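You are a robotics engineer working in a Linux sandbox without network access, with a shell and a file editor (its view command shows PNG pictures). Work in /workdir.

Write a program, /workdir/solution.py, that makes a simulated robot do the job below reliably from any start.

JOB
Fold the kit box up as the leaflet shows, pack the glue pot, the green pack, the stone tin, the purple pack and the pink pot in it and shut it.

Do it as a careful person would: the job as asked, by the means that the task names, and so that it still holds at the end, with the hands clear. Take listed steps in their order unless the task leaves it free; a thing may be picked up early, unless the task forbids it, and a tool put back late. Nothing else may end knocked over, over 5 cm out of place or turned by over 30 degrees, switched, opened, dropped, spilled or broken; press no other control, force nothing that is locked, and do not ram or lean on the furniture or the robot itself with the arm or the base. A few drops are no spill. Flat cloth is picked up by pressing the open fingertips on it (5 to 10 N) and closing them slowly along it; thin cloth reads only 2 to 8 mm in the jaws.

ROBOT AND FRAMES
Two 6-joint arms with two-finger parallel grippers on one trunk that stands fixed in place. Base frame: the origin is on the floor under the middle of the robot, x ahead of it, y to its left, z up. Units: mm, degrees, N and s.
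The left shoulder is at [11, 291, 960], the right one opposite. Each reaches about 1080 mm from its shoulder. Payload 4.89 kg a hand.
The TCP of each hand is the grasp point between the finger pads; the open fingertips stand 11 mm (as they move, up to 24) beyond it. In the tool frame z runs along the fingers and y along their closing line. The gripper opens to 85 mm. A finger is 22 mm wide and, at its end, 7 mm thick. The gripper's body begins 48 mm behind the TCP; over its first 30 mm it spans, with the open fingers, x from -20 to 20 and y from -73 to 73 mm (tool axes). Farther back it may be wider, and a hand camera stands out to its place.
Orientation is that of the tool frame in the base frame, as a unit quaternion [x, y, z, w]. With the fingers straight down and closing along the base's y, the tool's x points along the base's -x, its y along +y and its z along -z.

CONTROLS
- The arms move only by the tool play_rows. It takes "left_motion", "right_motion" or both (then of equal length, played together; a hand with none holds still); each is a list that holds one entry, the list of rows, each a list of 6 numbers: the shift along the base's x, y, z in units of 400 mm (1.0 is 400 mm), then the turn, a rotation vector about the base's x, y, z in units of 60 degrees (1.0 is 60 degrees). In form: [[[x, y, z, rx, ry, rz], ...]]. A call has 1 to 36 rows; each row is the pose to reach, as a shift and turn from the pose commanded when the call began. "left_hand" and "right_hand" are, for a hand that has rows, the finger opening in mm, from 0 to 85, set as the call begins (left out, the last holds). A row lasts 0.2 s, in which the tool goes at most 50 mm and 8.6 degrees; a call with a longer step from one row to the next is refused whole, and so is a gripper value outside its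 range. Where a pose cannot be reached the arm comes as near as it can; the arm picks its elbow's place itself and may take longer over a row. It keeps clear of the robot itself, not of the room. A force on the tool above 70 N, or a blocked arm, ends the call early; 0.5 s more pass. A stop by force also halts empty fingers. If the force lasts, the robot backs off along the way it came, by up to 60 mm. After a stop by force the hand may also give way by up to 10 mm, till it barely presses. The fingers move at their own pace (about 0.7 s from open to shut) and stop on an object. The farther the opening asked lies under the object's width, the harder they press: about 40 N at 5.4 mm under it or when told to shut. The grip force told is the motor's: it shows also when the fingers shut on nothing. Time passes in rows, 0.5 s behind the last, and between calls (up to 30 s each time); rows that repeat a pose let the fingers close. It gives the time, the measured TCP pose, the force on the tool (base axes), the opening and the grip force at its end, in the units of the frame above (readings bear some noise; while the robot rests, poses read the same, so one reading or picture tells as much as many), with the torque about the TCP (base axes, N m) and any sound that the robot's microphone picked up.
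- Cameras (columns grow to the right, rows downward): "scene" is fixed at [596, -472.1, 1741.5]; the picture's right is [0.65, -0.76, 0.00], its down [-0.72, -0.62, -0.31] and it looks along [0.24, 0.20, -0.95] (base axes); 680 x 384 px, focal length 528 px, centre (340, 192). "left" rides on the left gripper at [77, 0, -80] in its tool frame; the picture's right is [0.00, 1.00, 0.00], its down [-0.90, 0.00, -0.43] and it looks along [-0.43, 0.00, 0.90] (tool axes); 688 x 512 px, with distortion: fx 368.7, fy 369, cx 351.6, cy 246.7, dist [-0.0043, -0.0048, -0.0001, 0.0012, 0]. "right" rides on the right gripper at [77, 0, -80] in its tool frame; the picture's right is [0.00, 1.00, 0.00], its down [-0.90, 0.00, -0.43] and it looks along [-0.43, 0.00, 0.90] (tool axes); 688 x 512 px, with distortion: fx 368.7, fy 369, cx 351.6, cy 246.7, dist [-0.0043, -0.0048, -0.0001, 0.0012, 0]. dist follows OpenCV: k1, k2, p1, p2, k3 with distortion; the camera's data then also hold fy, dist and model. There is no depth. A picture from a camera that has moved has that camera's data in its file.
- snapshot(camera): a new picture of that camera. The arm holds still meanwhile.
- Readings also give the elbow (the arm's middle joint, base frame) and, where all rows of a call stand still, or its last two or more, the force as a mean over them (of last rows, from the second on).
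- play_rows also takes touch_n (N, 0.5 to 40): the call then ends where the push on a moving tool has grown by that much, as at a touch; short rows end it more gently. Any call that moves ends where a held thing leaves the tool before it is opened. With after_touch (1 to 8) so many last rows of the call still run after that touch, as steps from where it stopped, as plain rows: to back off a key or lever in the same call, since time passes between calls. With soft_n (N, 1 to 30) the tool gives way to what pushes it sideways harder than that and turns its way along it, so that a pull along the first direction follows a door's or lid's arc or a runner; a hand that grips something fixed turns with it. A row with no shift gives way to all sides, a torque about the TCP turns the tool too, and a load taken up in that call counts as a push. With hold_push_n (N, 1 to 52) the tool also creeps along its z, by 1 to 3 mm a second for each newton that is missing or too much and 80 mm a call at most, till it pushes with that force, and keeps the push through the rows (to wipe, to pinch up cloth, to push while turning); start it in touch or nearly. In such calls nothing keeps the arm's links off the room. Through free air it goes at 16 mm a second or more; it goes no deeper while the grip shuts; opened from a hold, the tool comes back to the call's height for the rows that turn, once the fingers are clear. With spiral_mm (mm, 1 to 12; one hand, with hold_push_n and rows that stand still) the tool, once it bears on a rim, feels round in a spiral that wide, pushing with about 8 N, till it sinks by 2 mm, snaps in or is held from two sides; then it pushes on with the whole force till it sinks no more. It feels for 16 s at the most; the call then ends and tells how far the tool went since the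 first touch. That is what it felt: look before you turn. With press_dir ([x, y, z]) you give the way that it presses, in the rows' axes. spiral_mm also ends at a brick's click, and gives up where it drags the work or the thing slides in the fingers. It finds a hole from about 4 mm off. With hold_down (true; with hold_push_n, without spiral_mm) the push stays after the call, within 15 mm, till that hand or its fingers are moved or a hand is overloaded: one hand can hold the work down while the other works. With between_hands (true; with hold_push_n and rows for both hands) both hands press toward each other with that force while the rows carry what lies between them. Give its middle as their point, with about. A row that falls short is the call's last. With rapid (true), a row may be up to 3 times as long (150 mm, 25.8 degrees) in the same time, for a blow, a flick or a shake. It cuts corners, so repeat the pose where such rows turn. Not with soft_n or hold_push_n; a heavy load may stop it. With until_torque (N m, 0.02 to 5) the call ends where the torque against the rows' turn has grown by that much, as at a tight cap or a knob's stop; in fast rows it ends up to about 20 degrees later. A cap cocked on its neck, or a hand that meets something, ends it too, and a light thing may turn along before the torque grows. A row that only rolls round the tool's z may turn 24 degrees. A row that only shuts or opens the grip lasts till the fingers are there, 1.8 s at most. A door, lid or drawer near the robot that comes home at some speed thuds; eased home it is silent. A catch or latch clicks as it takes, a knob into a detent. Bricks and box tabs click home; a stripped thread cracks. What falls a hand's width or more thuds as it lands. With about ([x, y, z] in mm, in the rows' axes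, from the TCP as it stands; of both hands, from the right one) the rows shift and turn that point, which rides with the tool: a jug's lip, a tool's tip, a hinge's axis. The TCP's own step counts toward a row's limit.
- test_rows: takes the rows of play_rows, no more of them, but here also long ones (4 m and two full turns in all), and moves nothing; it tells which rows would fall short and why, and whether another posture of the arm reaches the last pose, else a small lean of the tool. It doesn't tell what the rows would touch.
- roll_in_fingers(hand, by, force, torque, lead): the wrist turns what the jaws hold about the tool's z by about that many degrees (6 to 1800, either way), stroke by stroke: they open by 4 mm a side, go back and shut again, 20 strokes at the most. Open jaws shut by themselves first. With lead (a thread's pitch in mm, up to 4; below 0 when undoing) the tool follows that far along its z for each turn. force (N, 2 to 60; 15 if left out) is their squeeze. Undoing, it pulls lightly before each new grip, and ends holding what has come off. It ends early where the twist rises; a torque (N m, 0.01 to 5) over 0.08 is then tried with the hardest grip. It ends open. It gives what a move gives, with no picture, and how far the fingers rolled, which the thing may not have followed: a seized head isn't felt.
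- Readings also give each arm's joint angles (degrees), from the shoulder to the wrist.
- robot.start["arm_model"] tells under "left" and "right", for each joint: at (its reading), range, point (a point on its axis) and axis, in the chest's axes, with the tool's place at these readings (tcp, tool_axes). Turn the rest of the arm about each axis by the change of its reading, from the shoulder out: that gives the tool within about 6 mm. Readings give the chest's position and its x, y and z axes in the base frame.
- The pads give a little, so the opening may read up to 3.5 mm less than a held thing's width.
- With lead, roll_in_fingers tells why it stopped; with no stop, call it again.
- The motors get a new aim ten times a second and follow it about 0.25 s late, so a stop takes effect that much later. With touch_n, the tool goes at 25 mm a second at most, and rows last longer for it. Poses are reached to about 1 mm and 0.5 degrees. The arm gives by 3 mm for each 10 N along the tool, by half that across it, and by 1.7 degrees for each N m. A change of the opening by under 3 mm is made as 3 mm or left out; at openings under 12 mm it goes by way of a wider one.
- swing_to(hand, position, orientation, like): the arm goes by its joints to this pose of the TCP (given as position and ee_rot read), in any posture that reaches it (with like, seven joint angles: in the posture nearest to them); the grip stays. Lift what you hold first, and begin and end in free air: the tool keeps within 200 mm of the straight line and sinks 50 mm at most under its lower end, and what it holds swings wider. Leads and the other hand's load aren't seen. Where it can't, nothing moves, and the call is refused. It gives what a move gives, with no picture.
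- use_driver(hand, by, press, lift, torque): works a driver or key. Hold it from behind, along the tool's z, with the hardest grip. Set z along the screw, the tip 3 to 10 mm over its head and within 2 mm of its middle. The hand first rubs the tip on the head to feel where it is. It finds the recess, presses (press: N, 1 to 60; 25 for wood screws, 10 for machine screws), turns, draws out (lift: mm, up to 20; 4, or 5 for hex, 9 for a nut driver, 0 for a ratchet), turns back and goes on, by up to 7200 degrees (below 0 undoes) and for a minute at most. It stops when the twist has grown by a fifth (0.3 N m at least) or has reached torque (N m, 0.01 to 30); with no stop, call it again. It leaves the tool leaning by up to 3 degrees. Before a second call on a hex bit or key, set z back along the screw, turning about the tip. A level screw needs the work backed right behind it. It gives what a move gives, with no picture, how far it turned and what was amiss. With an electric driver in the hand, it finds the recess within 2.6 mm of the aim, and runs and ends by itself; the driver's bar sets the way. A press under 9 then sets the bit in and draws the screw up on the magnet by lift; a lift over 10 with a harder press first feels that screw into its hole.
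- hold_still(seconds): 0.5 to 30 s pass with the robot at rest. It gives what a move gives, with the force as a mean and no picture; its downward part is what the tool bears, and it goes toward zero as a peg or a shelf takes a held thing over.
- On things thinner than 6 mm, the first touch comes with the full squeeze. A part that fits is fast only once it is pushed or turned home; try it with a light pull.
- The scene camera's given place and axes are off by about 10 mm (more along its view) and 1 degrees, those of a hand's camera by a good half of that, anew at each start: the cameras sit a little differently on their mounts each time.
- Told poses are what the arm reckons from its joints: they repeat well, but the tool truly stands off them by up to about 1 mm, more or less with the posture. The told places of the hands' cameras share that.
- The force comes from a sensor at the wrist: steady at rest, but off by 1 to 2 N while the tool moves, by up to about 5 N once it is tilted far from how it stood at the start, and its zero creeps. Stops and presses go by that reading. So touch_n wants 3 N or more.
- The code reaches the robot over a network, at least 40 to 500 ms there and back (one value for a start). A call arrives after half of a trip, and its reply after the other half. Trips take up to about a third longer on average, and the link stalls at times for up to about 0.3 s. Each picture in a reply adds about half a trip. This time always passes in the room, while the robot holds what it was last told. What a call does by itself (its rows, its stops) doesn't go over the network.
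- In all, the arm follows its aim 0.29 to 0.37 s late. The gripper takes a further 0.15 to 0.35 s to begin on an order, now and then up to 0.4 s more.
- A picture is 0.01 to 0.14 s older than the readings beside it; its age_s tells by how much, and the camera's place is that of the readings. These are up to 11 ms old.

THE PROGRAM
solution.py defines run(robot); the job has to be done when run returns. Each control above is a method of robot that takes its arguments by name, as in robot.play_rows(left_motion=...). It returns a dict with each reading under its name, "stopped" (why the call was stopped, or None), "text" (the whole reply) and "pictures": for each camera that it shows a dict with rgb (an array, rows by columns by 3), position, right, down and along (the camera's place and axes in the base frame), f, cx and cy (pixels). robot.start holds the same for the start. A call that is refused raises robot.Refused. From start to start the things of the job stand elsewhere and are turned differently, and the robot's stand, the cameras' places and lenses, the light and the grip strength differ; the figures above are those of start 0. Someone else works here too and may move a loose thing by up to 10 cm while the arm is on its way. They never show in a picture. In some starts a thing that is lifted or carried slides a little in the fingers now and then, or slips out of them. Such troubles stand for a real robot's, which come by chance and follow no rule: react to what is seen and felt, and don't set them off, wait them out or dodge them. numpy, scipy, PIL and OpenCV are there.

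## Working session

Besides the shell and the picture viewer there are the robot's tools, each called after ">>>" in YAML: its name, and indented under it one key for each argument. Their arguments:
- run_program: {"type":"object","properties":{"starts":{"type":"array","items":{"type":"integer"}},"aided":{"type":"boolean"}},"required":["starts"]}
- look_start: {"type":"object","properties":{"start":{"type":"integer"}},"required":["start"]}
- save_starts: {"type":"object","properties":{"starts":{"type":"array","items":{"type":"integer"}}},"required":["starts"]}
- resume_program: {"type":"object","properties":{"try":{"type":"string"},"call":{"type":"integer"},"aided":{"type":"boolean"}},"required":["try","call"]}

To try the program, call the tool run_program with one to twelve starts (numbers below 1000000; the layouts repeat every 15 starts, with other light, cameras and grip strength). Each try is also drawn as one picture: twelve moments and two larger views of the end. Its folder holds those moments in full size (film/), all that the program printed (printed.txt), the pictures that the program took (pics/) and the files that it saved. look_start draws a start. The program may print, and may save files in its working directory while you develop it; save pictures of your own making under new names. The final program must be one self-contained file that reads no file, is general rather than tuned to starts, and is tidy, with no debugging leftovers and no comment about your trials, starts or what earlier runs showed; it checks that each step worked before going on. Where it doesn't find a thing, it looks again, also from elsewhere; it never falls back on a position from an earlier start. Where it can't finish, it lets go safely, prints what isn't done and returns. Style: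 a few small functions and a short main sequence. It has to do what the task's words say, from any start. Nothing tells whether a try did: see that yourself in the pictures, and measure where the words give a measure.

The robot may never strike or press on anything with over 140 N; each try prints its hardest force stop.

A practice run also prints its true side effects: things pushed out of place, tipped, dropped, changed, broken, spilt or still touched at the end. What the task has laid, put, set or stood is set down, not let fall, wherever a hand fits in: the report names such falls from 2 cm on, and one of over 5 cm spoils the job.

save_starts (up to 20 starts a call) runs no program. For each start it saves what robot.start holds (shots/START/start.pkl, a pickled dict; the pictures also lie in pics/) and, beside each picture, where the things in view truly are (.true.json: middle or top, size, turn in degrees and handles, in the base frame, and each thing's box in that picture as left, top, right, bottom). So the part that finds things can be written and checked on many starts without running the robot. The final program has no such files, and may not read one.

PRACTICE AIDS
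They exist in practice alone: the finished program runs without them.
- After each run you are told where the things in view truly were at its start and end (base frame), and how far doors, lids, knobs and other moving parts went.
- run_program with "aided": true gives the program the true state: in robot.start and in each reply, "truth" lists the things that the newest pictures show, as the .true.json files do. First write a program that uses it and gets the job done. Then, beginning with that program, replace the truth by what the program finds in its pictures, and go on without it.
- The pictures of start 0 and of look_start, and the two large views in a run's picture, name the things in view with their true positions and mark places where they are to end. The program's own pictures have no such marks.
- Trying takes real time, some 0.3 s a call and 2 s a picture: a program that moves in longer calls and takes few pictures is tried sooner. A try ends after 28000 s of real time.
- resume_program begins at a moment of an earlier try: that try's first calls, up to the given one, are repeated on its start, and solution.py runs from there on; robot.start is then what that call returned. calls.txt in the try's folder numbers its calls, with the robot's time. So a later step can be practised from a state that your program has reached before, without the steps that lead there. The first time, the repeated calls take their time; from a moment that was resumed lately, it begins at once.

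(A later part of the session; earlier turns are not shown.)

>>> resume_program:
  try: "043_start76"
  call: 598
  aided: true

```text
start 76: the program ran to its end; ended at 2678 s after 681 calls; force stops 0; side effects: kit pearls was dropped, not set down; pink pot was let fall 8 cm into its place; picture: runs/045_start76/film.png
truly, at the start (base frame, mm): kit box middle [785.0, -156.0, 741.0], turned 172.0 degrees; glue pot middle [944.0, -353.0, 756.0], turned 32.0 degrees; kit box inside top [784.0, -158.0, 742.0], turned 172.0 degrees; green pack middle [914.0, -478.0, 750.0], turned -158.0 degrees; stone tin middle [991.0, -15.0, 750.0], turned 121.0 degrees; purple pack middle [985.0, -139.0, 751.0], turned -157.0 degrees; pink pot middle [981.0, -473.0, 753.0], turned 58.0 degrees; brown tray middle [730.0, 153.0, 751.0], turned -90.0 degrees; kit box right front ear middle [688.0, -35.0, 741.0], turned to -0.0 degrees (shut 90.0, open 0.0); kit box right lid wing middle [654.0, -353.0, 741.0], turned to 0.0 degrees (shut 90.0, open 0.0); kit box right side middle [673.0, -141.0, 741.0], turned to -0.0 degrees (shut 90.0, open 0.0); kit box right back ear middle [659.0, -246.0, 741.0], turned to 0.0 degrees (shut 90.0, open 0.0); kit box inner wall middle [807.0, 7.0, 741.0], turned to -0.0 degrees (shut 90.0, open 0.0); kit box wall top middle [803.0, -21.0, 741.0], turned to -0.0 degrees (shut 90.0, open 0.0); ring stand middle [757.0, 296.0, 763.0], turned 0.0 degrees; kit box front wall middle [799.0, -50.0, 741.0], turned to -0.0 degrees (shut 90.0, open 0.0)
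truly, at the end (base frame, mm): kit box middle [697.0, -50.0, 741.0], turned -178.0 degrees; glue pot middle [651.0, -52.0, 759.0], turned 85.0 degrees; kit box inside top [697.0, -52.0, 742.0], turned -178.0 degrees; green pack middle [715.0, -50.0, 759.0], turned 177.0 degrees; purple pack middle [733.0, -14.0, 758.0], turned -98.0 degrees; pink pot middle [671.0, -21.0, 759.0], turned 173.0 degrees; kit box lid middle [697.0, -56.0, 791.0], turned to 93.0 degrees (shut 90.0, open 0.0); kit box right lid wing middle [617.0, -56.0, 771.0], turned to 96.0 degrees (shut 90.0, open 0.0); kit box right back ear middle [642.0, -130.0, 768.0], turned to 89.5 degrees (shut 90.0, open 0.0); kit box right side middle [611.0, -53.0, 768.0], turned to 89.4 degrees (shut 90.0, open 0.0); kit box back wall middle [700.0, -131.0, 768.0], turned to 88.9 degrees (shut 90.0, open 0.0); kit box wall top middle [694.0, 28.0, 794.0], turned to 82.3 degrees (shut 90.0, open 0.0); kit box right front ear middle [637.0, 26.0, 768.0], turned to 89.6 degrees (shut 90.0, open 0.0); kit box inner wall middle [694.0, 24.0, 769.0], turned to 96.9 degrees (shut 90.0, open 0.0); kit box lid flap middle [695.0, 21.0, 767.0], turned to 87.0 degrees (shut 90.0, open 0.0); kit box front wall middle [694.0, 30.0, 768.0], turned to 89.5 degrees (shut 90.0, open 0.0)
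truly, parts that move: kit box right front ear turns from 90 (shut) to 0 (open) degrees: -0 at the start, -0 to 89.6 on the way, 89.6 at the end; kit box right lid wing turns from 90 (shut) to 0 (open) degrees: 0 at the start, 0 to 96 on the way, 96 at the end; kit box right side turns from 90 (shut) to 0 (open) degrees: -0 at the start, -0 to 89.4 on the way, 89.4 at the end; kit box right back ear turns from 90 (shut) to 0 (open) degrees: 0 at the start, 0 to 90 on the way, 89.5 at the end; kit box inner wall turns from 90 (shut) to 0 (open) degrees: -0 at the start, -0 to 96.9 on the way, 96.9 at the end; kit box wall top turns from 90 (shut) to 0 (open) degrees: -0 at the start, -0 to 82.4 on the way, 82.3 at the end; kit box front wall turns from 90 (shut) to 0 (open) degrees: -0 at the start, -0 to 89.5 on the way, 89.5 at the end; kit box left side turns from 90 (shut) to 0 (open) degrees: 88.9 at the start, 88.9 to 89.4 on the way, 89.4 at the end
Done: pack the purple pack
Done: pack the green pack
Trouble in the step 'pack the stone tin': it is not in the fingers
Done: pack the stone tin
Trouble in the step 'pack the stone tin': it is not in the fingers
Done: pack the stone tin
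Trouble in the step 'pack the purple pack': it is not in the fingers
Done: pack the purple pack
Trouble in the step 'pack the pink pot': it is not in the fingers
Done: pack the pink pot
Trouble in the step 'pack the pink pot': it is not in the fingers
Done: pack the pink pot
Trouble in the step 'pack the pink pot': it is not in the fingers
Trouble in the step 'pack the pink pot': something is in the fingers' way
Done: pack the pink pot
Trouble in the step 'pack the purple pack': it is not in the fingers
Done: pack the purple pack
Done: shut the lid
```

```bash
cd /workdir; wc -l dev/kit.py; sed -n 1,360p dev/kit.py
```

```text
1051 dev/kit.py
"""Folds the kit box, packs the five things into it and shuts it.

The box's frame has its origin on the table under the middle of the base, y toward the front wall and z up.
One hand holds the card down while the other folds it; the right hand's camera finds and checks everything.
"""
import re
from collections import namedtuple
from itertools import product

import cv2
import numpy as np
from scipy.optimize import least_squares
from scipy.spatial.transform import Rotation as Rot

HANDS = ("left", "right")
SHOULDERS = {"left": np.array([60.0, 420.0, 960.0]), "right": np.array([60.0, -420.0, 960.0])}
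UP = np.array([0.0, 0.0, 1.0])
TIP = 23.6          # shut fingertips beyond the TCP
HALF = 11.0         # half of a finger's width
SET = 0.6           # share of a fold that a crease keeps ...
SET_TIME = 7.0      # ... once it has been held this long
CARD = 0.09         # how much yellower the card is than the table
DESK = 740.0        # a desk's usual height, till this one is measured
TRAY_SIZE, TRAY_HEIGHT = 184.0, 22.0
FOLD_PLACE, PACK_PLACE, WALL = (-30, -361, 0), (-27, -199, 0), -741     # from the middle of the tray
SAG = 19.0          # how far a thing can slide down in the fingers and still be held
LOW, HIGH = (33 + SAG) * UP, (59 + SAG) * UP      # how high things are carried over each other and over the walls

# paint: the share of its width that is coloured, and from which height; hue: its range in degrees;
# spot, heading: its place in the box, which it reaches without passing over another, and the hand's heading there
Item = namedtuple("Item", "name length width height round paint hue vivid spot heading")
ITEMS = (Item("glue pot", 34, 34, 33, True, (0.92, 24), (96, 140), 0.16, (-55, 0, 2), 0),
         Item("green pack", 48, 34, 20, False, (1, 1), (194, 238), 0.2, (-2, -1, 2), 0),
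         Item("stone tin", 42, 42, 20, True, (0.86, 20), (-14, 8), 0.26, (-4, -51, 2), -90),
         Item("purple pack", 44, 32, 22, False, (0.97, 2), (26, 58), 0.12, (50, 0, 2), 0),
         Item("pink pot", 34, 34, 26, True, (0.94, 4), (10, 30), 0.28, (-4, 46, 2), 90))
Shape = namedtuple("Shape", "length width height round paint")
Sighting = namedtuple("Sighting", "score place yaw shape")
Grip = namedtuple("Grip", "heading lean width height askew")
Flap = namedtuple("Flap", "hinge out length")


class Stuck(Exception):
    """A step did not go as it should."""


# ---------------------------------------------------------------- geometry

def turn(axis, degrees):
    return Rot.from_euler(axis, degrees, degrees=True)


def unit(degrees):
    return np.array([np.cos(np.radians(degrees)), np.sin(np.radians(degrees)), 0.0])


def span(vector):
    """The length of a vector as seen from above."""
    return np.linalg.norm(vector[..., :2], axis=-1)


def grid(xs, ys, z):
    x, y = np.meshgrid(xs, ys, indexing="ij")
    return np.dstack([x, y, np.full(x.shape, float(z))])


def attitude(heading, lean=0.0, roll=0.0):
    """Fingers down, their tips swung by `lean` toward `heading`; at roll 0 the camera trails."""
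    return turn("z", heading) * turn("y", -lean) * turn("z", roll) * Rot.from_quat([0, 1, 0, 0])


def tip_depth(gap):
    """How far the fingertips stand beyond the TCP at an opening."""
    return np.sqrt(57.15 ** 2 - (gap / 2 - 5.5) ** 2) - 33.05


def wrist_joints(hand, pose):
    """The three joints of the wrist, from the hand backward."""
    along, side = pose[1].apply([0, 0, 1]), np.sign(SHOULDERS[hand][1])
    first = pose[0] - 242 * along
    x, y, _ = first - SHOULDERS[hand]
    outward = unit(np.degrees(np.arctan2(y, x) + side * np.arcsin(127 / np.hypot(x, y))) + side * 90)
    back = side * np.cross(outward, along)
    second = first + 100 * back / np.linalg.norm(back)
    return np.array([first, second, second + 127 * outward])


def overreach(hand, pose):
    return np.linalg.norm(wrist_joints(hand, pose)[2] - SHOULDERS[hand]) - 810


def within_reach(hand, pose):
    """The pose, drawn toward the shoulder as far as need be."""
    back = (SHOULDERS[hand] - pose[0]) * (1, 1, 0)
    return pose[0] + back / span(back) * 1.1 * max(0, overreach(hand, pose)), pose[1]


class Frame:
    def __init__(self, x, y, z, yaw):
        self.origin, self.yaw, self.rot = np.array([x, y, z], float), yaw, turn("z", yaw)

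    def point(self, local):
        return self.origin + self.rot.apply(local)

    def local(self, point):
        return self.rot.inv().apply(point - self.origin)

    def pose(self, local, rot, offset=(0, 0, TIP)):
        """The TCP's pose that puts the tool's point `offset` on a point of this frame."""
        rot = self.rot * rot
        return self.point(local) - rot.apply(offset), rot


# ---------------------------------------------------------------- seeing

def outline(corners, height=2):
    """Points at half height and outward normals along one side's edges and along their mirror images."""
    rows = []
    for start, end in zip(np.array(corners, float), np.array(corners[1:], float)):
        length = np.linalg.norm(end - start)
        way = (end - start) / length
        rows += [[(*(start + way * k), height / 2), (way[1], -way[0], 0)] for k in np.arange(3, length - 2, 4)]
    return np.concatenate([rows, np.array(rows) * (-1, 1, 1)])


LID = outline([(0, -330.5), (66, -330.5), (78.5, -286), (83, -279.5), (127, -262), (127, -187), (118, -169),
               (107, -153), (96, -143)])
BODY = outline([(96, -136.7), (126.5, -136.7), (136.3, -117), (136.3, -81), (138, -78), (138, 78), (136.3, 81),
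                (136.3, 117), (126.5, 137), (90, 137), (83.3, 142), (80, 189), (0, 190)])
BLANK = np.concatenate([LID, BODY])
TUB = outline([(88.5, -70), (88.5, 82.4), (0, 82.4)], 53)


class Picture:
    """A hand camera's picture; `card` is 0 on the table, 1 on flat card, 2 on its walls and more on brown things."""

    def __init__(self, data, mount):
        self.data = data
        self.log = np.log(cv2.GaussianBlur(data["rgb"].astype(np.float32), (0, 0), 0.7) + 4)
        yellowness = np.float32([0.5, 0.5, -1])
        lit = self.log[self.log[..., 1] > np.log(45)]
        counts, levels = np.histogram(lit @ yellowness, np.arange(-0.4, 0.6, 0.01))
        counts = np.convolve(counts, (1, 2, 1), "same")
        palest = levels[np.argmax(counts > 0.3 * counts.max())]
        self.white = lit[abs(lit @ yellowness - palest - 0.02) < 0.02].mean(0)
        self.card = (self.log - self.white) @ yellowness / CARD
        self.card[self.log[..., 1] < np.log(35)] = np.nan
        self.remount(mount)

    def remount(self, mount):
        """Correct the camera's told place by a shift and a turn in its own axes."""
        told = np.column_stack([self.data[axis] for axis in ("right", "down", "along")])
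        self.eye = self.data["position"] + told @ mount[:3]
        self.axes = told @ Rot.from_rotvec(mount[3:], degrees=True).as_matrix()

    def project(self, points):
        ray = (points - self.eye) @ self.axes
        x, y = np.moveaxis(ray[..., :2] / np.maximum(ray[..., 2:], 1), -1, 0).clip(-2, 2)
        k1, k2, p1, p2, k3 = self.data["dist"]
        r = np.minimum(x * x + y * y, 2)
        bulge = 1 + r * (k1 + r * (k2 + r * k3))
        u = x * bulge + 2 * p1 * x * y + p2 * (r + 2 * x * x)
        v = y * bulge + 2 * p2 * x * y + p1 * (r + 2 * y * y)
        return np.stack([self.data["cx"] + self.data["f"] * u, self.data["cy"] + self.data["fy"] * v], -1)

    def sample(self, layer, points):
        """A layer's values at a table of points; nan where they are out of sight."""
        return cv2.remap(layer, self.project(points).astype(np.float32), None, cv2.INTER_LINEAR,
                         borderValue=(np.nan,) * 4)


def search_box(picture, near, edges):
    """Roughly the place and turn, about `near`, at which most of the edges part card from something else."""
    tops, normals = edges[::len(edges) // 50, 0] * (1, 1, 2), edges[::len(edges) // 50, 1]
    places = (near.origin + grid(np.arange(-150, 151, 6), np.arange(-150, 151, 6), 0)).reshape(-1, 1, 3)
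    best = []
    for yaw in near.yaw + np.arange(-54, 55, 3):
        inner, outer = (picture.sample(picture.card, places + turn("z", yaw).apply(tops + side * normals))
                        for side in (-5, 5))
        scores = ((abs(inner - 1.5) < 1) & (abs(outer - 1.5) > 1)).sum(1)
        best.append((scores.max(), *places[scores.argmax(), 0], yaw))
    return Frame(*max(best)[1:])


def match_edges(picture, box, edges, reach):
    """The edge points that show as a clean step from card to table, with each step's pixel and direction."""
    normals = box.rot.apply(edges[:, 1])
    facing = ((picture.eye - box.point(edges[:, 0])) * normals).sum(1) > 0
    local = edges[:, 0] * np.where(facing[:, None], (1, 1, 0), (1, 1, 2))
    steps = np.arange(-reach - 4, reach + 4.1, 0.5)
    card = picture.sample(picture.card, box.point(local)[:, None] + steps[:, None] * normals[:, None]).clip(max=1.3)
    inner, outer = card[:, :5].mean(1), card[:, -5:].mean(1)
    clean = (inner > 0.55) & (abs(outer) < 0.45) & (inner - outer > 0.6) & np.isfinite(card.sum(1))
    share = ((card - outer[:, None])[clean] / (inner - outer)[clean, None]).clip(-0.1, 1.1)
    found = box.point(local)[clean] + normals[clean] * (share.sum(1, keepdims=True) - len(steps) / 2) / 2
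    pixels = picture.project(found)
    along = picture.project(found + np.cross(normals[clean], UP)) - pixels
    return local[clean], pixels, along[:, ::-1] * (1, -1) / span(along)[:, None]


def fit_box(pictures, box, edges, calibrate=False):
    """The box that fits the edges, the share of them that it explains and, to calibrate, the camera's mount."""
    def frame(guess):
        return Frame(*guess[:2], box.origin[2], guess[2])

    def misses(guess):
        for picture in pictures if calibrate else ():
            picture.remount(guess[3:])
        return np.concatenate([((picture.project(frame(guess).point(points)) - pixels) * across).sum(1)
                               for picture, (points, pixels, across) in zip(pictures, matches)])

    guess = np.array([*box.origin[:2], box.yaw, *np.zeros(6 if calibrate else 0)])
    for picture in pictures if calibrate else ():
        picture.remount(guess[3:])
    for reach in (12, 12, 6, 3, 3):
        matches = [match_edges(picture, frame(guess), edges, reach) for picture in pictures]
        if sum(len(points) for points, _, _ in matches) > 20:
            guess = least_squares(misses, guess, loss="cauchy", f_scale=reach / 4).x
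    return frame(guess), (abs(misses(guess)) < 1.5).sum() / len(edges) / len(pictures), guess[3:]


def find_box(picture, near, edges):
    box, share, _ = fit_box([picture], near, edges)
    if share < 0.6:
        box, share, _ = max(fit_box([picture], search_box(picture, near, edges), edges), (box, share, None),
                            key=lambda fit: fit[1])
    return box if share > 0.4 else None


def find_tray(picture, table):
    """The foot of the middle of the brown patch that has the tray's size."""
    spots = grid(np.arange(400, 1100, 2), np.arange(-300, 500, 2), table + TRAY_HEIGHT)
    card = picture.sample(picture.card, spots)
    brown = cv2.morphologyEx((card > 2).astype(np.uint8), cv2.MORPH_CLOSE, np.ones((7, 7)))
    for patch in cv2.findContours(brown, cv2.RETR_EXTERNAL, cv2.CHAIN_APPROX_SIMPLE)[0]:
        (column, row), size, _ = cv2.minAreaRect(patch)
        if np.allclose(np.multiply(size, 2), TRAY_SIZE, atol=25):
            return spots[round(row), round(column)] - UP * TRAY_HEIGHT
    return None


def postures(item):
    """The item as it stands, then as it may lie after a fall; each is centred on its coloured part."""
    (share, lowest), size = item.paint, np.array([item.length, item.width, item.height])
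    rim = [unit(a) for a in range(0, 360, 15)] if item.round else list(product((1, -1), (1, -1), (0,)))
    rim = np.array(rim) * size * share / 2
    paint = np.vstack([rim + UP * lowest, rim + UP * item.height])
    yield Shape(*size, item.round, paint)
    for tilt in (turn("x", 90), turn("y", 90)):
        length, width, height = abs(tilt.apply(size + UP * lowest))
        yield Shape(length, width, height, False, tilt.apply(paint - paint.mean(0)) + UP * height / 2)


def silhouette(corners, eye, level):
    """The corners' outline, as `eye` sees it on the plane at `level`."""
    rays = corners - eye
    return cv2.convexHull((eye + rays * (level - eye[2]) / rays[:, 2:])[:, :2].astype(np.float32))


def find_item(picture, item, shape, tray):
    """The patch of the item's colour, on the tray's right, that is most like it in that shape."""
    spots, level = tray + grid(np.arange(-140, 420), np.arange(WALL, -20), 1), shape.paint[:, 2].mean()
    red, green, blue = np.moveaxis(picture.sample(picture.log, spots + UP * level) - picture.white, -1, 0)
    hue = (np.degrees(np.arctan2(blue - green, red - green)) + 90) % 360 - 90
    mask = (hue > item.hue[0]) & (hue < item.hue[1]) & (np.hypot(red - green, blue - green) > item.vivid)
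    mask = cv2.morphologyEx(mask.astype(np.uint8), cv2.MORPH_OPEN, np.ones((3, 3)))
    mask = cv2.morphologyEx(mask, cv2.MORPH_CLOSE, np.ones((5, 5)))
    best = Sighting(0, None, 0, shape)
    for patch in cv2.findContours(mask, cv2.RETR_EXTERNAL, cv2.CHAIN_APPROX_SIMPLE)[0]:
        if not 150 < cv2.contourArea(patch) < 4000:
            continue
        hull = cv2.convexHull(patch[..., ::-1].astype(np.float32))
        moments = cv2.moments(hull)
        middle = np.float32([moments["m10"], moments["m01"], 0]) / np.float32(moments["m00"])
        place = spots[0, 0] + middle
        for yaw in (0,) if shape.round else range(-90, 90, 2):
            model = silhouette(turn("z", yaw).apply(shape.paint), picture.eye - place, level)
            shared = cv2.intersectConvexConvex(hull - middle[:2], model)[0]
            score = shared / (moments["m00"] + cv2.contourArea(model) - shared)
            if score > best.score:
                best = Sighting(score, place, yaw, shape)
    return best


class Eye:
    """The right hand's camera, and where it has seen things."""

    def __init__(self, arms):
        self.arms, self.mount, self.table = arms, np.zeros(6), DESK
        self.box = self.tray = None
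        self.seen = {}

    def shoot(self, target, heading=0, lean=None, distance=380):
        """A picture with the target in the middle of the field that the fingers leave free."""
        target = np.array([*target[:2], self.table])
        if self.tray is not None:
            target[1] = max(target[1], self.tray[1] + WALL + 230)
        if lean is None:
            lean = max(-14, (span(target - SHOULDERS["right"]) - 830) / 8)
        rot = attitude(heading, lean)
        self.arms.move("right", (target - rot.apply(np.array([-0.24, 0, 0.97]) * distance + (77, 0, -80)), rot),
                       gap=85, rest=1)
        return Picture(self.arms.robot.snapshot(camera="right")["pictures"]["right"], self.mount)

    def survey(self):
        """Find the tray and the flat blank; the blank, seen from all sides, also calibrates the camera."""
        for target in ((730, 40), (730, 120), (730, -80), (850, 40)):
            overview = self.shoot(target, 0, 10, 400)
            self.tray = find_tray(overview, self.table)
            if self.tray is not None:
                break
        else:
            raise Stuck("the tray is not to be seen")
        middle = self.tray + FOLD_PLACE + (55, 0, 0)
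        pictures = [self.shoot(middle + (0, y, 0), heading, lean, distance) for y, heading, lean, distance in
                    ((10, 0, 25, 300), (-70, 50, 5, 380), (-40, -60, 15, 400), (-10, 0, -10, 430))]
        for guess in [search_box(picture, Frame(*middle, 0), BLANK) for picture in reversed(pictures)]:
            box, share, _ = fit_box(pictures, guess, BLANK, True)
            if share > 0.4:
                break
        else:
            raise Stuck("the blank is not to be seen")
        self.table = self.arms.feel_height("right", box.origin) - 2
        self.arms.move("right", (self.tray + (0, WALL + 230, 230), attitude(0)))
        self.arms.correct_height("left", self.table + 2 - self.arms.feel_height("left", box.point((0, 110, 0))))
        self.box, _, self.mount = fit_box(pictures, Frame(*box.origin[:2], self.table, box.yaw), BLANK, True)
        overview.remount(self.mount)
        tray = find_tray(overview, self.table)
        self.tray = np.array([*(self.tray if tray is None else tray)[:2], self.table])
        for picture in (overview, *pictures):
            self.note_items(picture)

    def find_box(self, edges):
        spot = (-70, 60, 0) if edges is TUB else (0, -150, 0)
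        for aside in ((0, 0, 0), (70, -70, 0), (70, 50, 0)):
            picture = self.shoot(self.box.point(spot) + aside)
            box = find_box(picture, self.box, edges)
            if box:
                self.box = box
                return self.note_items(picture)
        raise Stuck("the box is not to be seen")

    def is_bare(self, *points, lean=None):
        """Whether no card is to be seen at these points of the box's frame, at a first or a second look."""
        points = self.box.point(points)
        patches = points[:, None] + grid((-3, 0, 3), (-8, -4, 0, 4, 8), 0).reshape(-1, 3)
        for aside in (0, 30):
            picture = self.shoot(points.mean(0) + (aside, 0, 0), lean=lean)
            card = picture.sample(picture.card, patches)
            if (((card > 0.72) & (card < 2.7)).mean(1) < 0.5).all():
                return True
        return False

    def note_items(self, picture):
        found = {item: find_item(picture, item, next(postures(item)), self.tray) for item in ITEMS}
        self.seen.update({item: sighting for item, sighting in found.items() if sighting.score > 0.82})

    def find_item(self, item):
        """Look where the item was last, then all over the table, till it is seen whole; else it may have fallen over."""
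        targets = [self.seen.pop(item).place] if item in self.seen else []
```

```bash
cd /workdir; sed -n 360,720p dev/kit.py
```

```text
        targets = [self.seen.pop(item).place] if item in self.seen else []
        targets += [self.tray + (x, y, 0) for x, y in ((220, -250), (220, -500), (-30, -200), (130, -380), (130, -100))]
        pictures = []
        for target in targets:
            pictures.append(self.shoot(target))
            self.note_items(pictures[-1])
            if item in self.seen:
                return self.seen[item]
        best = max((find_item(picture, item, shape, self.tray) for picture in pictures for shape in postures(item)),
                   key=lambda sighting: sighting.score)
        if best.score < 0.5:
            raise Stuck(f"the {item.name} is not to be seen")
        self.seen[item] = best
        return best


# ---------------------------------------------------------------- moving

class Arms:
    def __init__(self, robot):
        self.robot, self.state = robot, robot.start
        self.correction = {hand: np.zeros(3) for hand in HANDS}
        self.aim = {hand: self.pose(hand) for hand in HANDS}
        self.asked = {hand: self.gap(hand) for hand in HANDS}
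        self.pressing, self.clicks = set(), 0

    def pose(self, hand):
        return self.state[hand + "_position"] + self.correction[hand], Rot.from_quat(self.state[hand + "_ee_rot"])

    def correct_height(self, hand, by):
        self.correction[hand] += by * UP
        self.aim[hand] = self.aim[hand][0] + by * UP, self.aim[hand][1]

    def force(self, hand):
        return np.array(self.state[hand + "_force"], float)

    def gap(self, hand):
        return self.state[hand + "_finger_gap"]

    def holds(self, hand):
        return self.gap(hand) > self.asked[hand] + 1.5

    def play(self, paths, **options):
        """One call with a row for each pose of each hand's path; gives the reason if it fell short."""
        paths = {hand: [within_reach(hand, pose) for pose in path] for hand, path in paths.items()}
        for hand, path in paths.items():
            self.asked[hand] = options.get(hand + "_hand", self.asked[hand])
            start, start_rot = self.aim[hand]
            rows = [[*(place - start) / 400, *(rot * start_rot.inv()).as_rotvec(degrees=True) / 60]
                    for place, rot in path]
            options[hand + "_motion"] = [np.array(rows).tolist()]
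        self.state = self.robot.play_rows(**options)
        self.clicks += self.state.get("heard", "").count("click")
        why = self.state["stopped"] or next((key for key in self.state if "out of reach" in key), "")
        self.aim.update({hand: self.pose(hand) for hand in HANDS} if why else
                        {hand: path[-1] for hand, path in paths.items()})
        return why

    def move(self, hand, *poses, step=40.0, gap=None, rest=0, touch=None):
        """Go through the poses on straight lines; with `touch`, tells whether something was met."""
        path = [self.aim[hand]]
        for place, rot in poses:
            start, start_rot = path[-1]
            swing = (rot * start_rot.inv()).as_rotvec()
            count = int(max(np.linalg.norm(place - start) / step, np.linalg.norm(swing) / 0.135)) + 1
            path += [(start + (place - start) * k, Rot.from_rotvec(swing * k) * start_rot)
                     for k in np.arange(1, count + 1) / count]
        path = path[1:] + path[-1:] * rest
        options = {name: float(value) for name, value in ((hand + "_hand", gap), ("touch_n", touch)) if value is not None}
        for first in range(0, len(path), 36):
            why = self.play({hand: path[first:first + 36]}, **options)
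            if "left the tool" in why:
                row = re.search(r"row (\d+)", why)
                return self.move(hand, *path[first + int(row[1]) - 1 if row else -1:], step=step, touch=touch)
            if why and touch and "as was asked" in why:
                return True
            if why:
                raise Stuck(why)
        return False

    def shift(self, hand, by, **how):
        place, rot = self.aim[hand]
        return self.move(hand, (place + by, rot), **how)

    def travel(self, hand, pose, height, gap=None):
        """Rise to `height`, cross over and stop above the pose."""
        place, rot = self.aim[hand]
        self.move(hand, (np.array([*place[:2], max(place[2], height)]), rot),
                  (np.array([*pose[0][:2], max(pose[0][2], height)]), pose[1]), gap=gap)

    def grip(self, hand, gap):
        self.move(hand, gap=min(gap, 85), rest=5)

    def wait(self, seconds):
        self.state = self.robot.hold_still(seconds=seconds)

    def feel_height(self, hand, place):
        """The height at which the shut fingertips meet something, about `place`."""
        rot = attitude(0 if hand == "right" else -45, 20)
        corner = rot.apply([HALF, 0, TIP])
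        self.move(hand, (place - corner + 90 * UP, rot), (place - corner + 25 * UP, rot), gap=0)
        if not self.shift(hand, -50 * UP, step=4, touch=5):
            raise Stuck("the table is not to be felt")
        height = self.pose(hand)[0][2] + corner[2]
        self.shift(hand, 60 * UP)
        return height

    def downward(self, hand):
        """The way to press so that the arm's give does not drag the work sideways."""
        back = (SHOULDERS[hand] - self.aim[hand][0]) * (1, 1, 0)
        way = 0.16 * back / span(back) - UP
        return way / np.linalg.norm(way)

    def press(self, hand, newtons, drag=0):
        """Press down, if need be dragging the work, and keep pressing while the other hand works."""
        place, rot = self.aim[hand]
        self.pressing.add(hand)
        self.play({hand: [(place + drag * k, rot) for k in np.linspace(0, 1, 8)]}, hold_push_n=newtons, hold_down=True,
                  press_dir=self.downward(hand).tolist())

    def let_up(self, hand):
        if hand in self.pressing:
            self.pressing.remove(hand)
            self.shift(hand, -45 * self.downward(hand), step=8, rest=1)
            self.aim[hand] = self.pose(hand)[0], self.aim[hand][1]


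# ---------------------------------------------------------------- folding

class Folder:
    """The hands' work on the card, for a box that stands at `box`."""

    def __init__(self, arms, box):
        self.arms, self.box = arms, box

    def reach(self, hand, pose, gap=0, above=15.0, height=100):
        self.arms.travel(hand, pose, self.box.origin[2] + height, gap)
        self.arms.move(hand, (pose[0] + UP * above, pose[1]))

    def hold(self, hand, spot, rot):
        pose = self.box.pose([*spot, 2 + HALF * abs(rot.apply([1, 0, 0])[2])], rot)
        self.reach(hand, pose)
        self.arms.move(hand, pose, step=6)
        self.arms.press(hand, 45)

    def slide(self, goal, front):
        """Draw the card to the goal and square it, with one fingertip on the lid and one at `front`."""
        def at(hand, share, depth):
            frame = Frame(*(self.box.origin + (goal - self.box.origin) * share), self.box.yaw * (1 - share))
            if hand == "left":
                return frame.pose((0, front + depth / 8, 7 - depth), attitude(-75, 28))
            return frame.pose((0, -190 - depth / 8, 5.5 - depth), attitude(-70, 18))

        def course(hand):
            """The hand that has farther to go presses harder."""
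            depth = 4 + 7 * ways[hand] / max(ways.values())
            shares = np.linspace(0, 1 + 2 / max(ways.values()), 26)
            return ([at(hand, 0, d) for d in (-9, -3, 3, depth, depth)] + [at(hand, share, depth) for share in shares]
                    + [at(hand, shares[-1], d) for d in (3, -3, -15)])

        ways = {hand: span(at(hand, 1, 0)[0] - at(hand, 0, 0)[0]) for hand in HANDS}
        for hand in reversed(HANDS):
            self.reach(hand, at(hand, 0, 0))
        self.arms.play({hand: course(hand) for hand in HANDS})

    def on_flap(self, flap, rot, u, z):
        """The pose that has the finger's leading edge `u` outside the flap's hinge and `z` over the table."""
        lead = (-HALF * np.sign(rot.apply([1, 0, 0]) @ flap.out), 0, TIP)
        return self.box.pose(np.array([*flap.hinge, 0]) + flap.out * u + UP * z, rot, lead)

    def pry(self, hand, flap, rot):
        """Catch the edge of a flap that lies on the table and lift it by friction."""
        out = self.box.rot.apply(flap.out)
        for squeeze in (15, 18, 21, 24):
            self.reach(hand, self.on_flap(flap, rot, flap.length + 8, 0), height=100 if squeeze == 15 else 50)
            self.arms.move(hand, self.on_flap(flap, rot, flap.length + 8, -2), step=5)
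            for radius in flap.length - np.arange(2, 14, 2):
                self.arms.move(hand, self.on_flap(flap, rot, radius, -2), step=4, rest=1)
                if self.arms.force(hand) @ out > 6:
                    break
            radius -= (squeeze - self.arms.force(hand) @ out) / 3
            arc = [(radius - a / 15) * unit(a) for a in (0, 3, 6, 10, 14, 19, 24, 30, 37, 45)]
            self.arms.move(hand, *[self.on_flap(flap, rot, u, z - 2) for u, z, _ in arc], rest=10)
            caught = self.arms.force(hand) @ (out + UP) > 5
            u, z, _ = (flap.length + 10) * unit(45)
            self.arms.move(hand, self.on_flap(flap, rot, u, z), self.on_flap(flap, rot, flap.length + 10, z), step=8)
            if caught:
                break

    def crease(self, hand, flap, rot, angle, start=17, clear=8):
        """Get under a raised flap, fold it over to `angle` and hold it there till the crease has set."""
        def at(a):
            c, s, _ = unit(a)
            if a < 90:
                return self.on_flap(flap, rot, flap.length * c + s - 2 * c, flap.length * s - 12)
            return self.on_flap(flap, rot, (flap.length - 12) * c + s, 1 + (flap.length - 12) * s - c)

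        self.arms.move(hand, *[self.on_flap(flap, rot, flap.length + clear, z) for z in (30, 3)], step=12)
        self.arms.move(hand, *[at(a) for a in np.linspace(start, angle, 24)])
        self.arms.wait(SET_TIME)
        self.arms.move(hand, *[at(a) for a in np.linspace(angle, angle * SET - 25, 8)])

    def ear(self, hand, sx, sy, rot):
        def at(a):
            c, s, _ = unit(a)
            along, push = np.array([-sx * s, sy * c, 0]), np.array([-sx * c, -sy * s, 0])
            x, y = np.abs(push @ rot.as_matrix()[:, :2])
            finger = 1 + max(HALF * x + 6.5 * y, 7.5 * x + 13 * y)
            return self.box.pose((86 * sx, 77.5 * sy, 22) + along * 42 - push * finger, rot)

        self.reach(hand, at(-55), above=45)
        self.arms.move(hand, at(-55), step=12)
        self.arms.move(hand, *[at(a) for a in np.linspace(-45, 145, 28)])
        self.arms.wait(SET_TIME)
        self.arms.move(hand, *[at(a) for a in np.linspace(145, 145 * SET - 15, 8)])
        self.arms.shift(hand, UP * 50, step=15)

    def side(self, sx):
        out = np.array([sx, 0, 0])
        self.hold("left", (-22 * sx, 20), attitude(-90, 28))
        self.pry("right", Flap((86 * sx, 20), out, 51.5), attitude(0))
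        self.crease("right", Flap((86 * sx, -45), out, 51.5), attitude(0), 158)

    def back_ears(self):
        self.hold("left", (0, 35), attitude(-90, 28))
        for sx in (1, -1):
            self.ear("right", sx, -1, attitude(0))

    def front_ears(self):
        self.hold("right", (0, -35), attitude(90, 25))
        for sx in (1, -1):
            self.ear("left", sx, 1, attitude(-45, 22, -45) if sx > 0 else attitude(-90, 8))

    def front_panel(self, hinge, length, angle):
        flap = Flap((0, hinge), unit(90), length)
        self.hold("right", (0, -35), attitude(90, 25))
        self.pry("left", flap, attitude(-90))
        self.crease("left", flap, attitude(-90), angle)
        self.arms.shift("left", self.box.rot.apply([0, 20, 10]))

    def press_home(self, pose, gap):
        """Press till the tabs click; a tight pinch brakes the wall, and a slack one lets the tabs miss their slots."""
        clicks = self.arms.clicks
        for newtons in (33, 39, 46, 52):
            self.arms.let_up("right")
            self.arms.grip("left", gap)
            self.arms.move("right", pose, step=5)
            self.arms.press("right", newtons)
            if self.arms.clicks > clicks:
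                break
            gap += 1.2 if self.arms.state["left_finger_force"] > 8 else -1.5

    def lock_front(self):
        """Roll the inner wall down between the left fingers, then press its tabs home with the right."""
        def at(u, z, lean, gap=32):
            rot = attitude(-90, lean, 90)
            side = np.sign(rot.apply([0, 1, 0])[1])
            return self.box.pose((-35, 80.5 + u, z), rot, (0, side * gap / 2, tip_depth(gap)))

        self.hold("right", (0, -35), attitude(90, 25))
        self.reach("left", at(65, 38, 50), gap=32, above=30, height=120)
        self.arms.move("left", at(65, 38, 50), at(30, 38, 50), at(1, 41, 50), at(1, 41, 25), at(1, 41, 0), at(1, 18, 0),
                       step=6)
        for gap, z in ((24, 15), (17, 13), (8.5, 12)):
            self.arms.move("left", at(1, z, 0, gap), gap=gap, rest=6)
        self.arms.let_up("right")
        rot = attitude(180, 30, -90)
        self.arms.move("right", self.box.pose((62, 0, 90), rot), self.box.pose((62, 77, 72), rot))
        self.press_home(self.box.pose((62, 77, 60), rot), gap)
        self.arms.grip("left", 25)
        self.arms.shift("left", UP * 70, step=15)
        self.arms.let_up("right")
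        self.arms.move("right", self.box.pose((62, -60, 110), rot))

    def wing(self, sx):
        out = np.array([sx, 0, 0])
        self.hold("left", (-20 * sx, -170), attitude(-90, 20))
        self.pry("right", Flap((82 * sx, -200), out, 43), attitude(0))
        self.crease("right", Flap((82 * sx, -245), out, 43), attitude(0), 165)

    def lid_flap(self):
        self.hold("left", (0, -170), attitude(-90, 20))
        self.pry("right", Flap((0, -285), unit(-90), 44), attitude(90))
        self.crease("right", Flap((35, -285), unit(-90), 44), attitude(90), 108)

    def back_wall(self):
        """Lift the lid by its flap till a finger fits under it, then crease the back wall upright."""
        def at(angle):
            c, s, _ = unit(angle)
            return self.box.pose((0, -80 - 205.5 * c, 1 + 205.5 * s), attitude(-90, 0.6 * angle, 90), (0, 0, TIP + 14))

        self.hold("left", (0, 15), attitude(-90, 28))
        self.reach("right", at(0), gap=50, above=45)
        self.arms.move("right", at(0), step=10)
        self.arms.grip("right", 0)
        self.arms.move("right", *[at(a) for a in np.linspace(2, 42, 16)], rest=10)
        self.arms.move("right", *[at(a) for a in np.linspace(42, 22, 6)])
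        self.arms.grip("right", 50)
        self.arms.shift("right", self.arms.aim["right"][1].apply([0, 0, -50]), step=15)
        self.arms.travel("right", self.box.pose((0, -335, 100), attitude(90)), self.box.origin[2] + 160, gap=0)
        self.crease("right", Flap((0, -80), unit(-90), 206), attitude(90), 91, start=6, clear=40)

    def shut(self):
        """The open right hand swings the back wall and the lid over, while the left one tucks the flap in."""
        def behind(y, z, lean):
            rot = attitude(90, lean, -90)
            return self.box.pose((0, y, z), rot, (0, 49.5 * np.sign(rot.apply([0, 1, 0])[1]), tip_depth(85)))

        def on_wall(angle):
            c, s, _ = unit(angle)
            return behind(-83 - 206 * c, 206 * s - 20, max(0, 0.875 * (angle - 50)))

        def on_lid(slope):
            c, s, _ = unit(slope)
            lean = min(35, slope + 15)
            lift = 1 + 7 * max(0, unit(lean - slope)[1])
            reach = 80 + 8 * np.clip(1 - slope / 20, 0, 1)
            return behind(-80 + reach * c - lift * s, 54 + reach * s + lift * c, lean)

        def by_flap(y, z):
            return self.box.pose((0, y, z), attitude(-90, 18), (-HALF, 0, TIP))

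        def on_flap(slope, fold):
            return by_flap(*((-80, 54, 0) + 152 * unit(slope) + 26 * unit(slope - fold) + unit(slope - fold + 90))[:2])

        top = self.box.pose((0, 81.5, 54), attitude(-90, 30))
        self.arms.move("right", behind(-300, 200, 0), gap=85)
        self.reach("left", top, height=120)
        self.arms.move("left", top, step=6)
        self.arms.press("left", 15)
        self.arms.move("right", behind(-300, 50, 0), *map(on_wall, np.linspace(20, 90, 18)))
        self.arms.move("right", on_lid(90), step=10)
        self.arms.move("right", *map(on_lid, np.linspace(87, 38, 16)))
        self.arms.let_up("left")
        self.arms.move("left", by_flap(125, 80), step=15)
        self.arms.move("right", *map(on_lid, np.linspace(35, 21, 8)))
        self.arms.move("left", *[on_flap(21, fold) for fold in np.linspace(45, 114, 16)])
        self.arms.move("left", *[on_flap(slope, 114) for slope in np.linspace(20, 15, 6)])
        self.arms.move("right", *map(on_lid, np.linspace(20, 10, 6)))
        self.arms.shift("left", self.box.rot.apply([0, 40, 10]), step=6)
        self.arms.move("right", *map(on_lid, np.linspace(9, -3, 8)))
        self.arms.wait(SET_TIME)
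        self.arms.shift("right", self.box.rot.apply([0, -15, 60]), step=8)


# ---------------------------------------------------------------- packing

def grip_pose(place, grip):
    """The pose that has a thing standing at `place` between the ends of the pads."""
    c, s, _ = unit(grip.lean)
    rot = attitude(grip.heading, grip.lean)
    return place + UP * (grip.height + HALF * s + 7 * c) - rot.apply([0, 0, tip_depth(grip.width) - 7]), rot


def hand_balls(place, grip):
    """Centres and radii of balls round the right hand's open fingers, knuckles, camera and three wrist joints."""
    pose, jaw = grip_pose(place, grip), grip.width / 2
    corners = [(100, 22, -80)] + [(side * x, y, z) for side in (1, -1)
                                  for x, y, z in ((HALF, jaw + 18, 15), (HALF, jaw + 28, -20), (20, 73, -60))]
    hand = pose[0] + pose[1].apply(np.vstack([corners, np.multiply(corners, (1, -1, 1))]))
    return np.vstack([hand, wrist_joints("right", pose)]), np.array([0] * len(hand) + [45, 45, 63])
```

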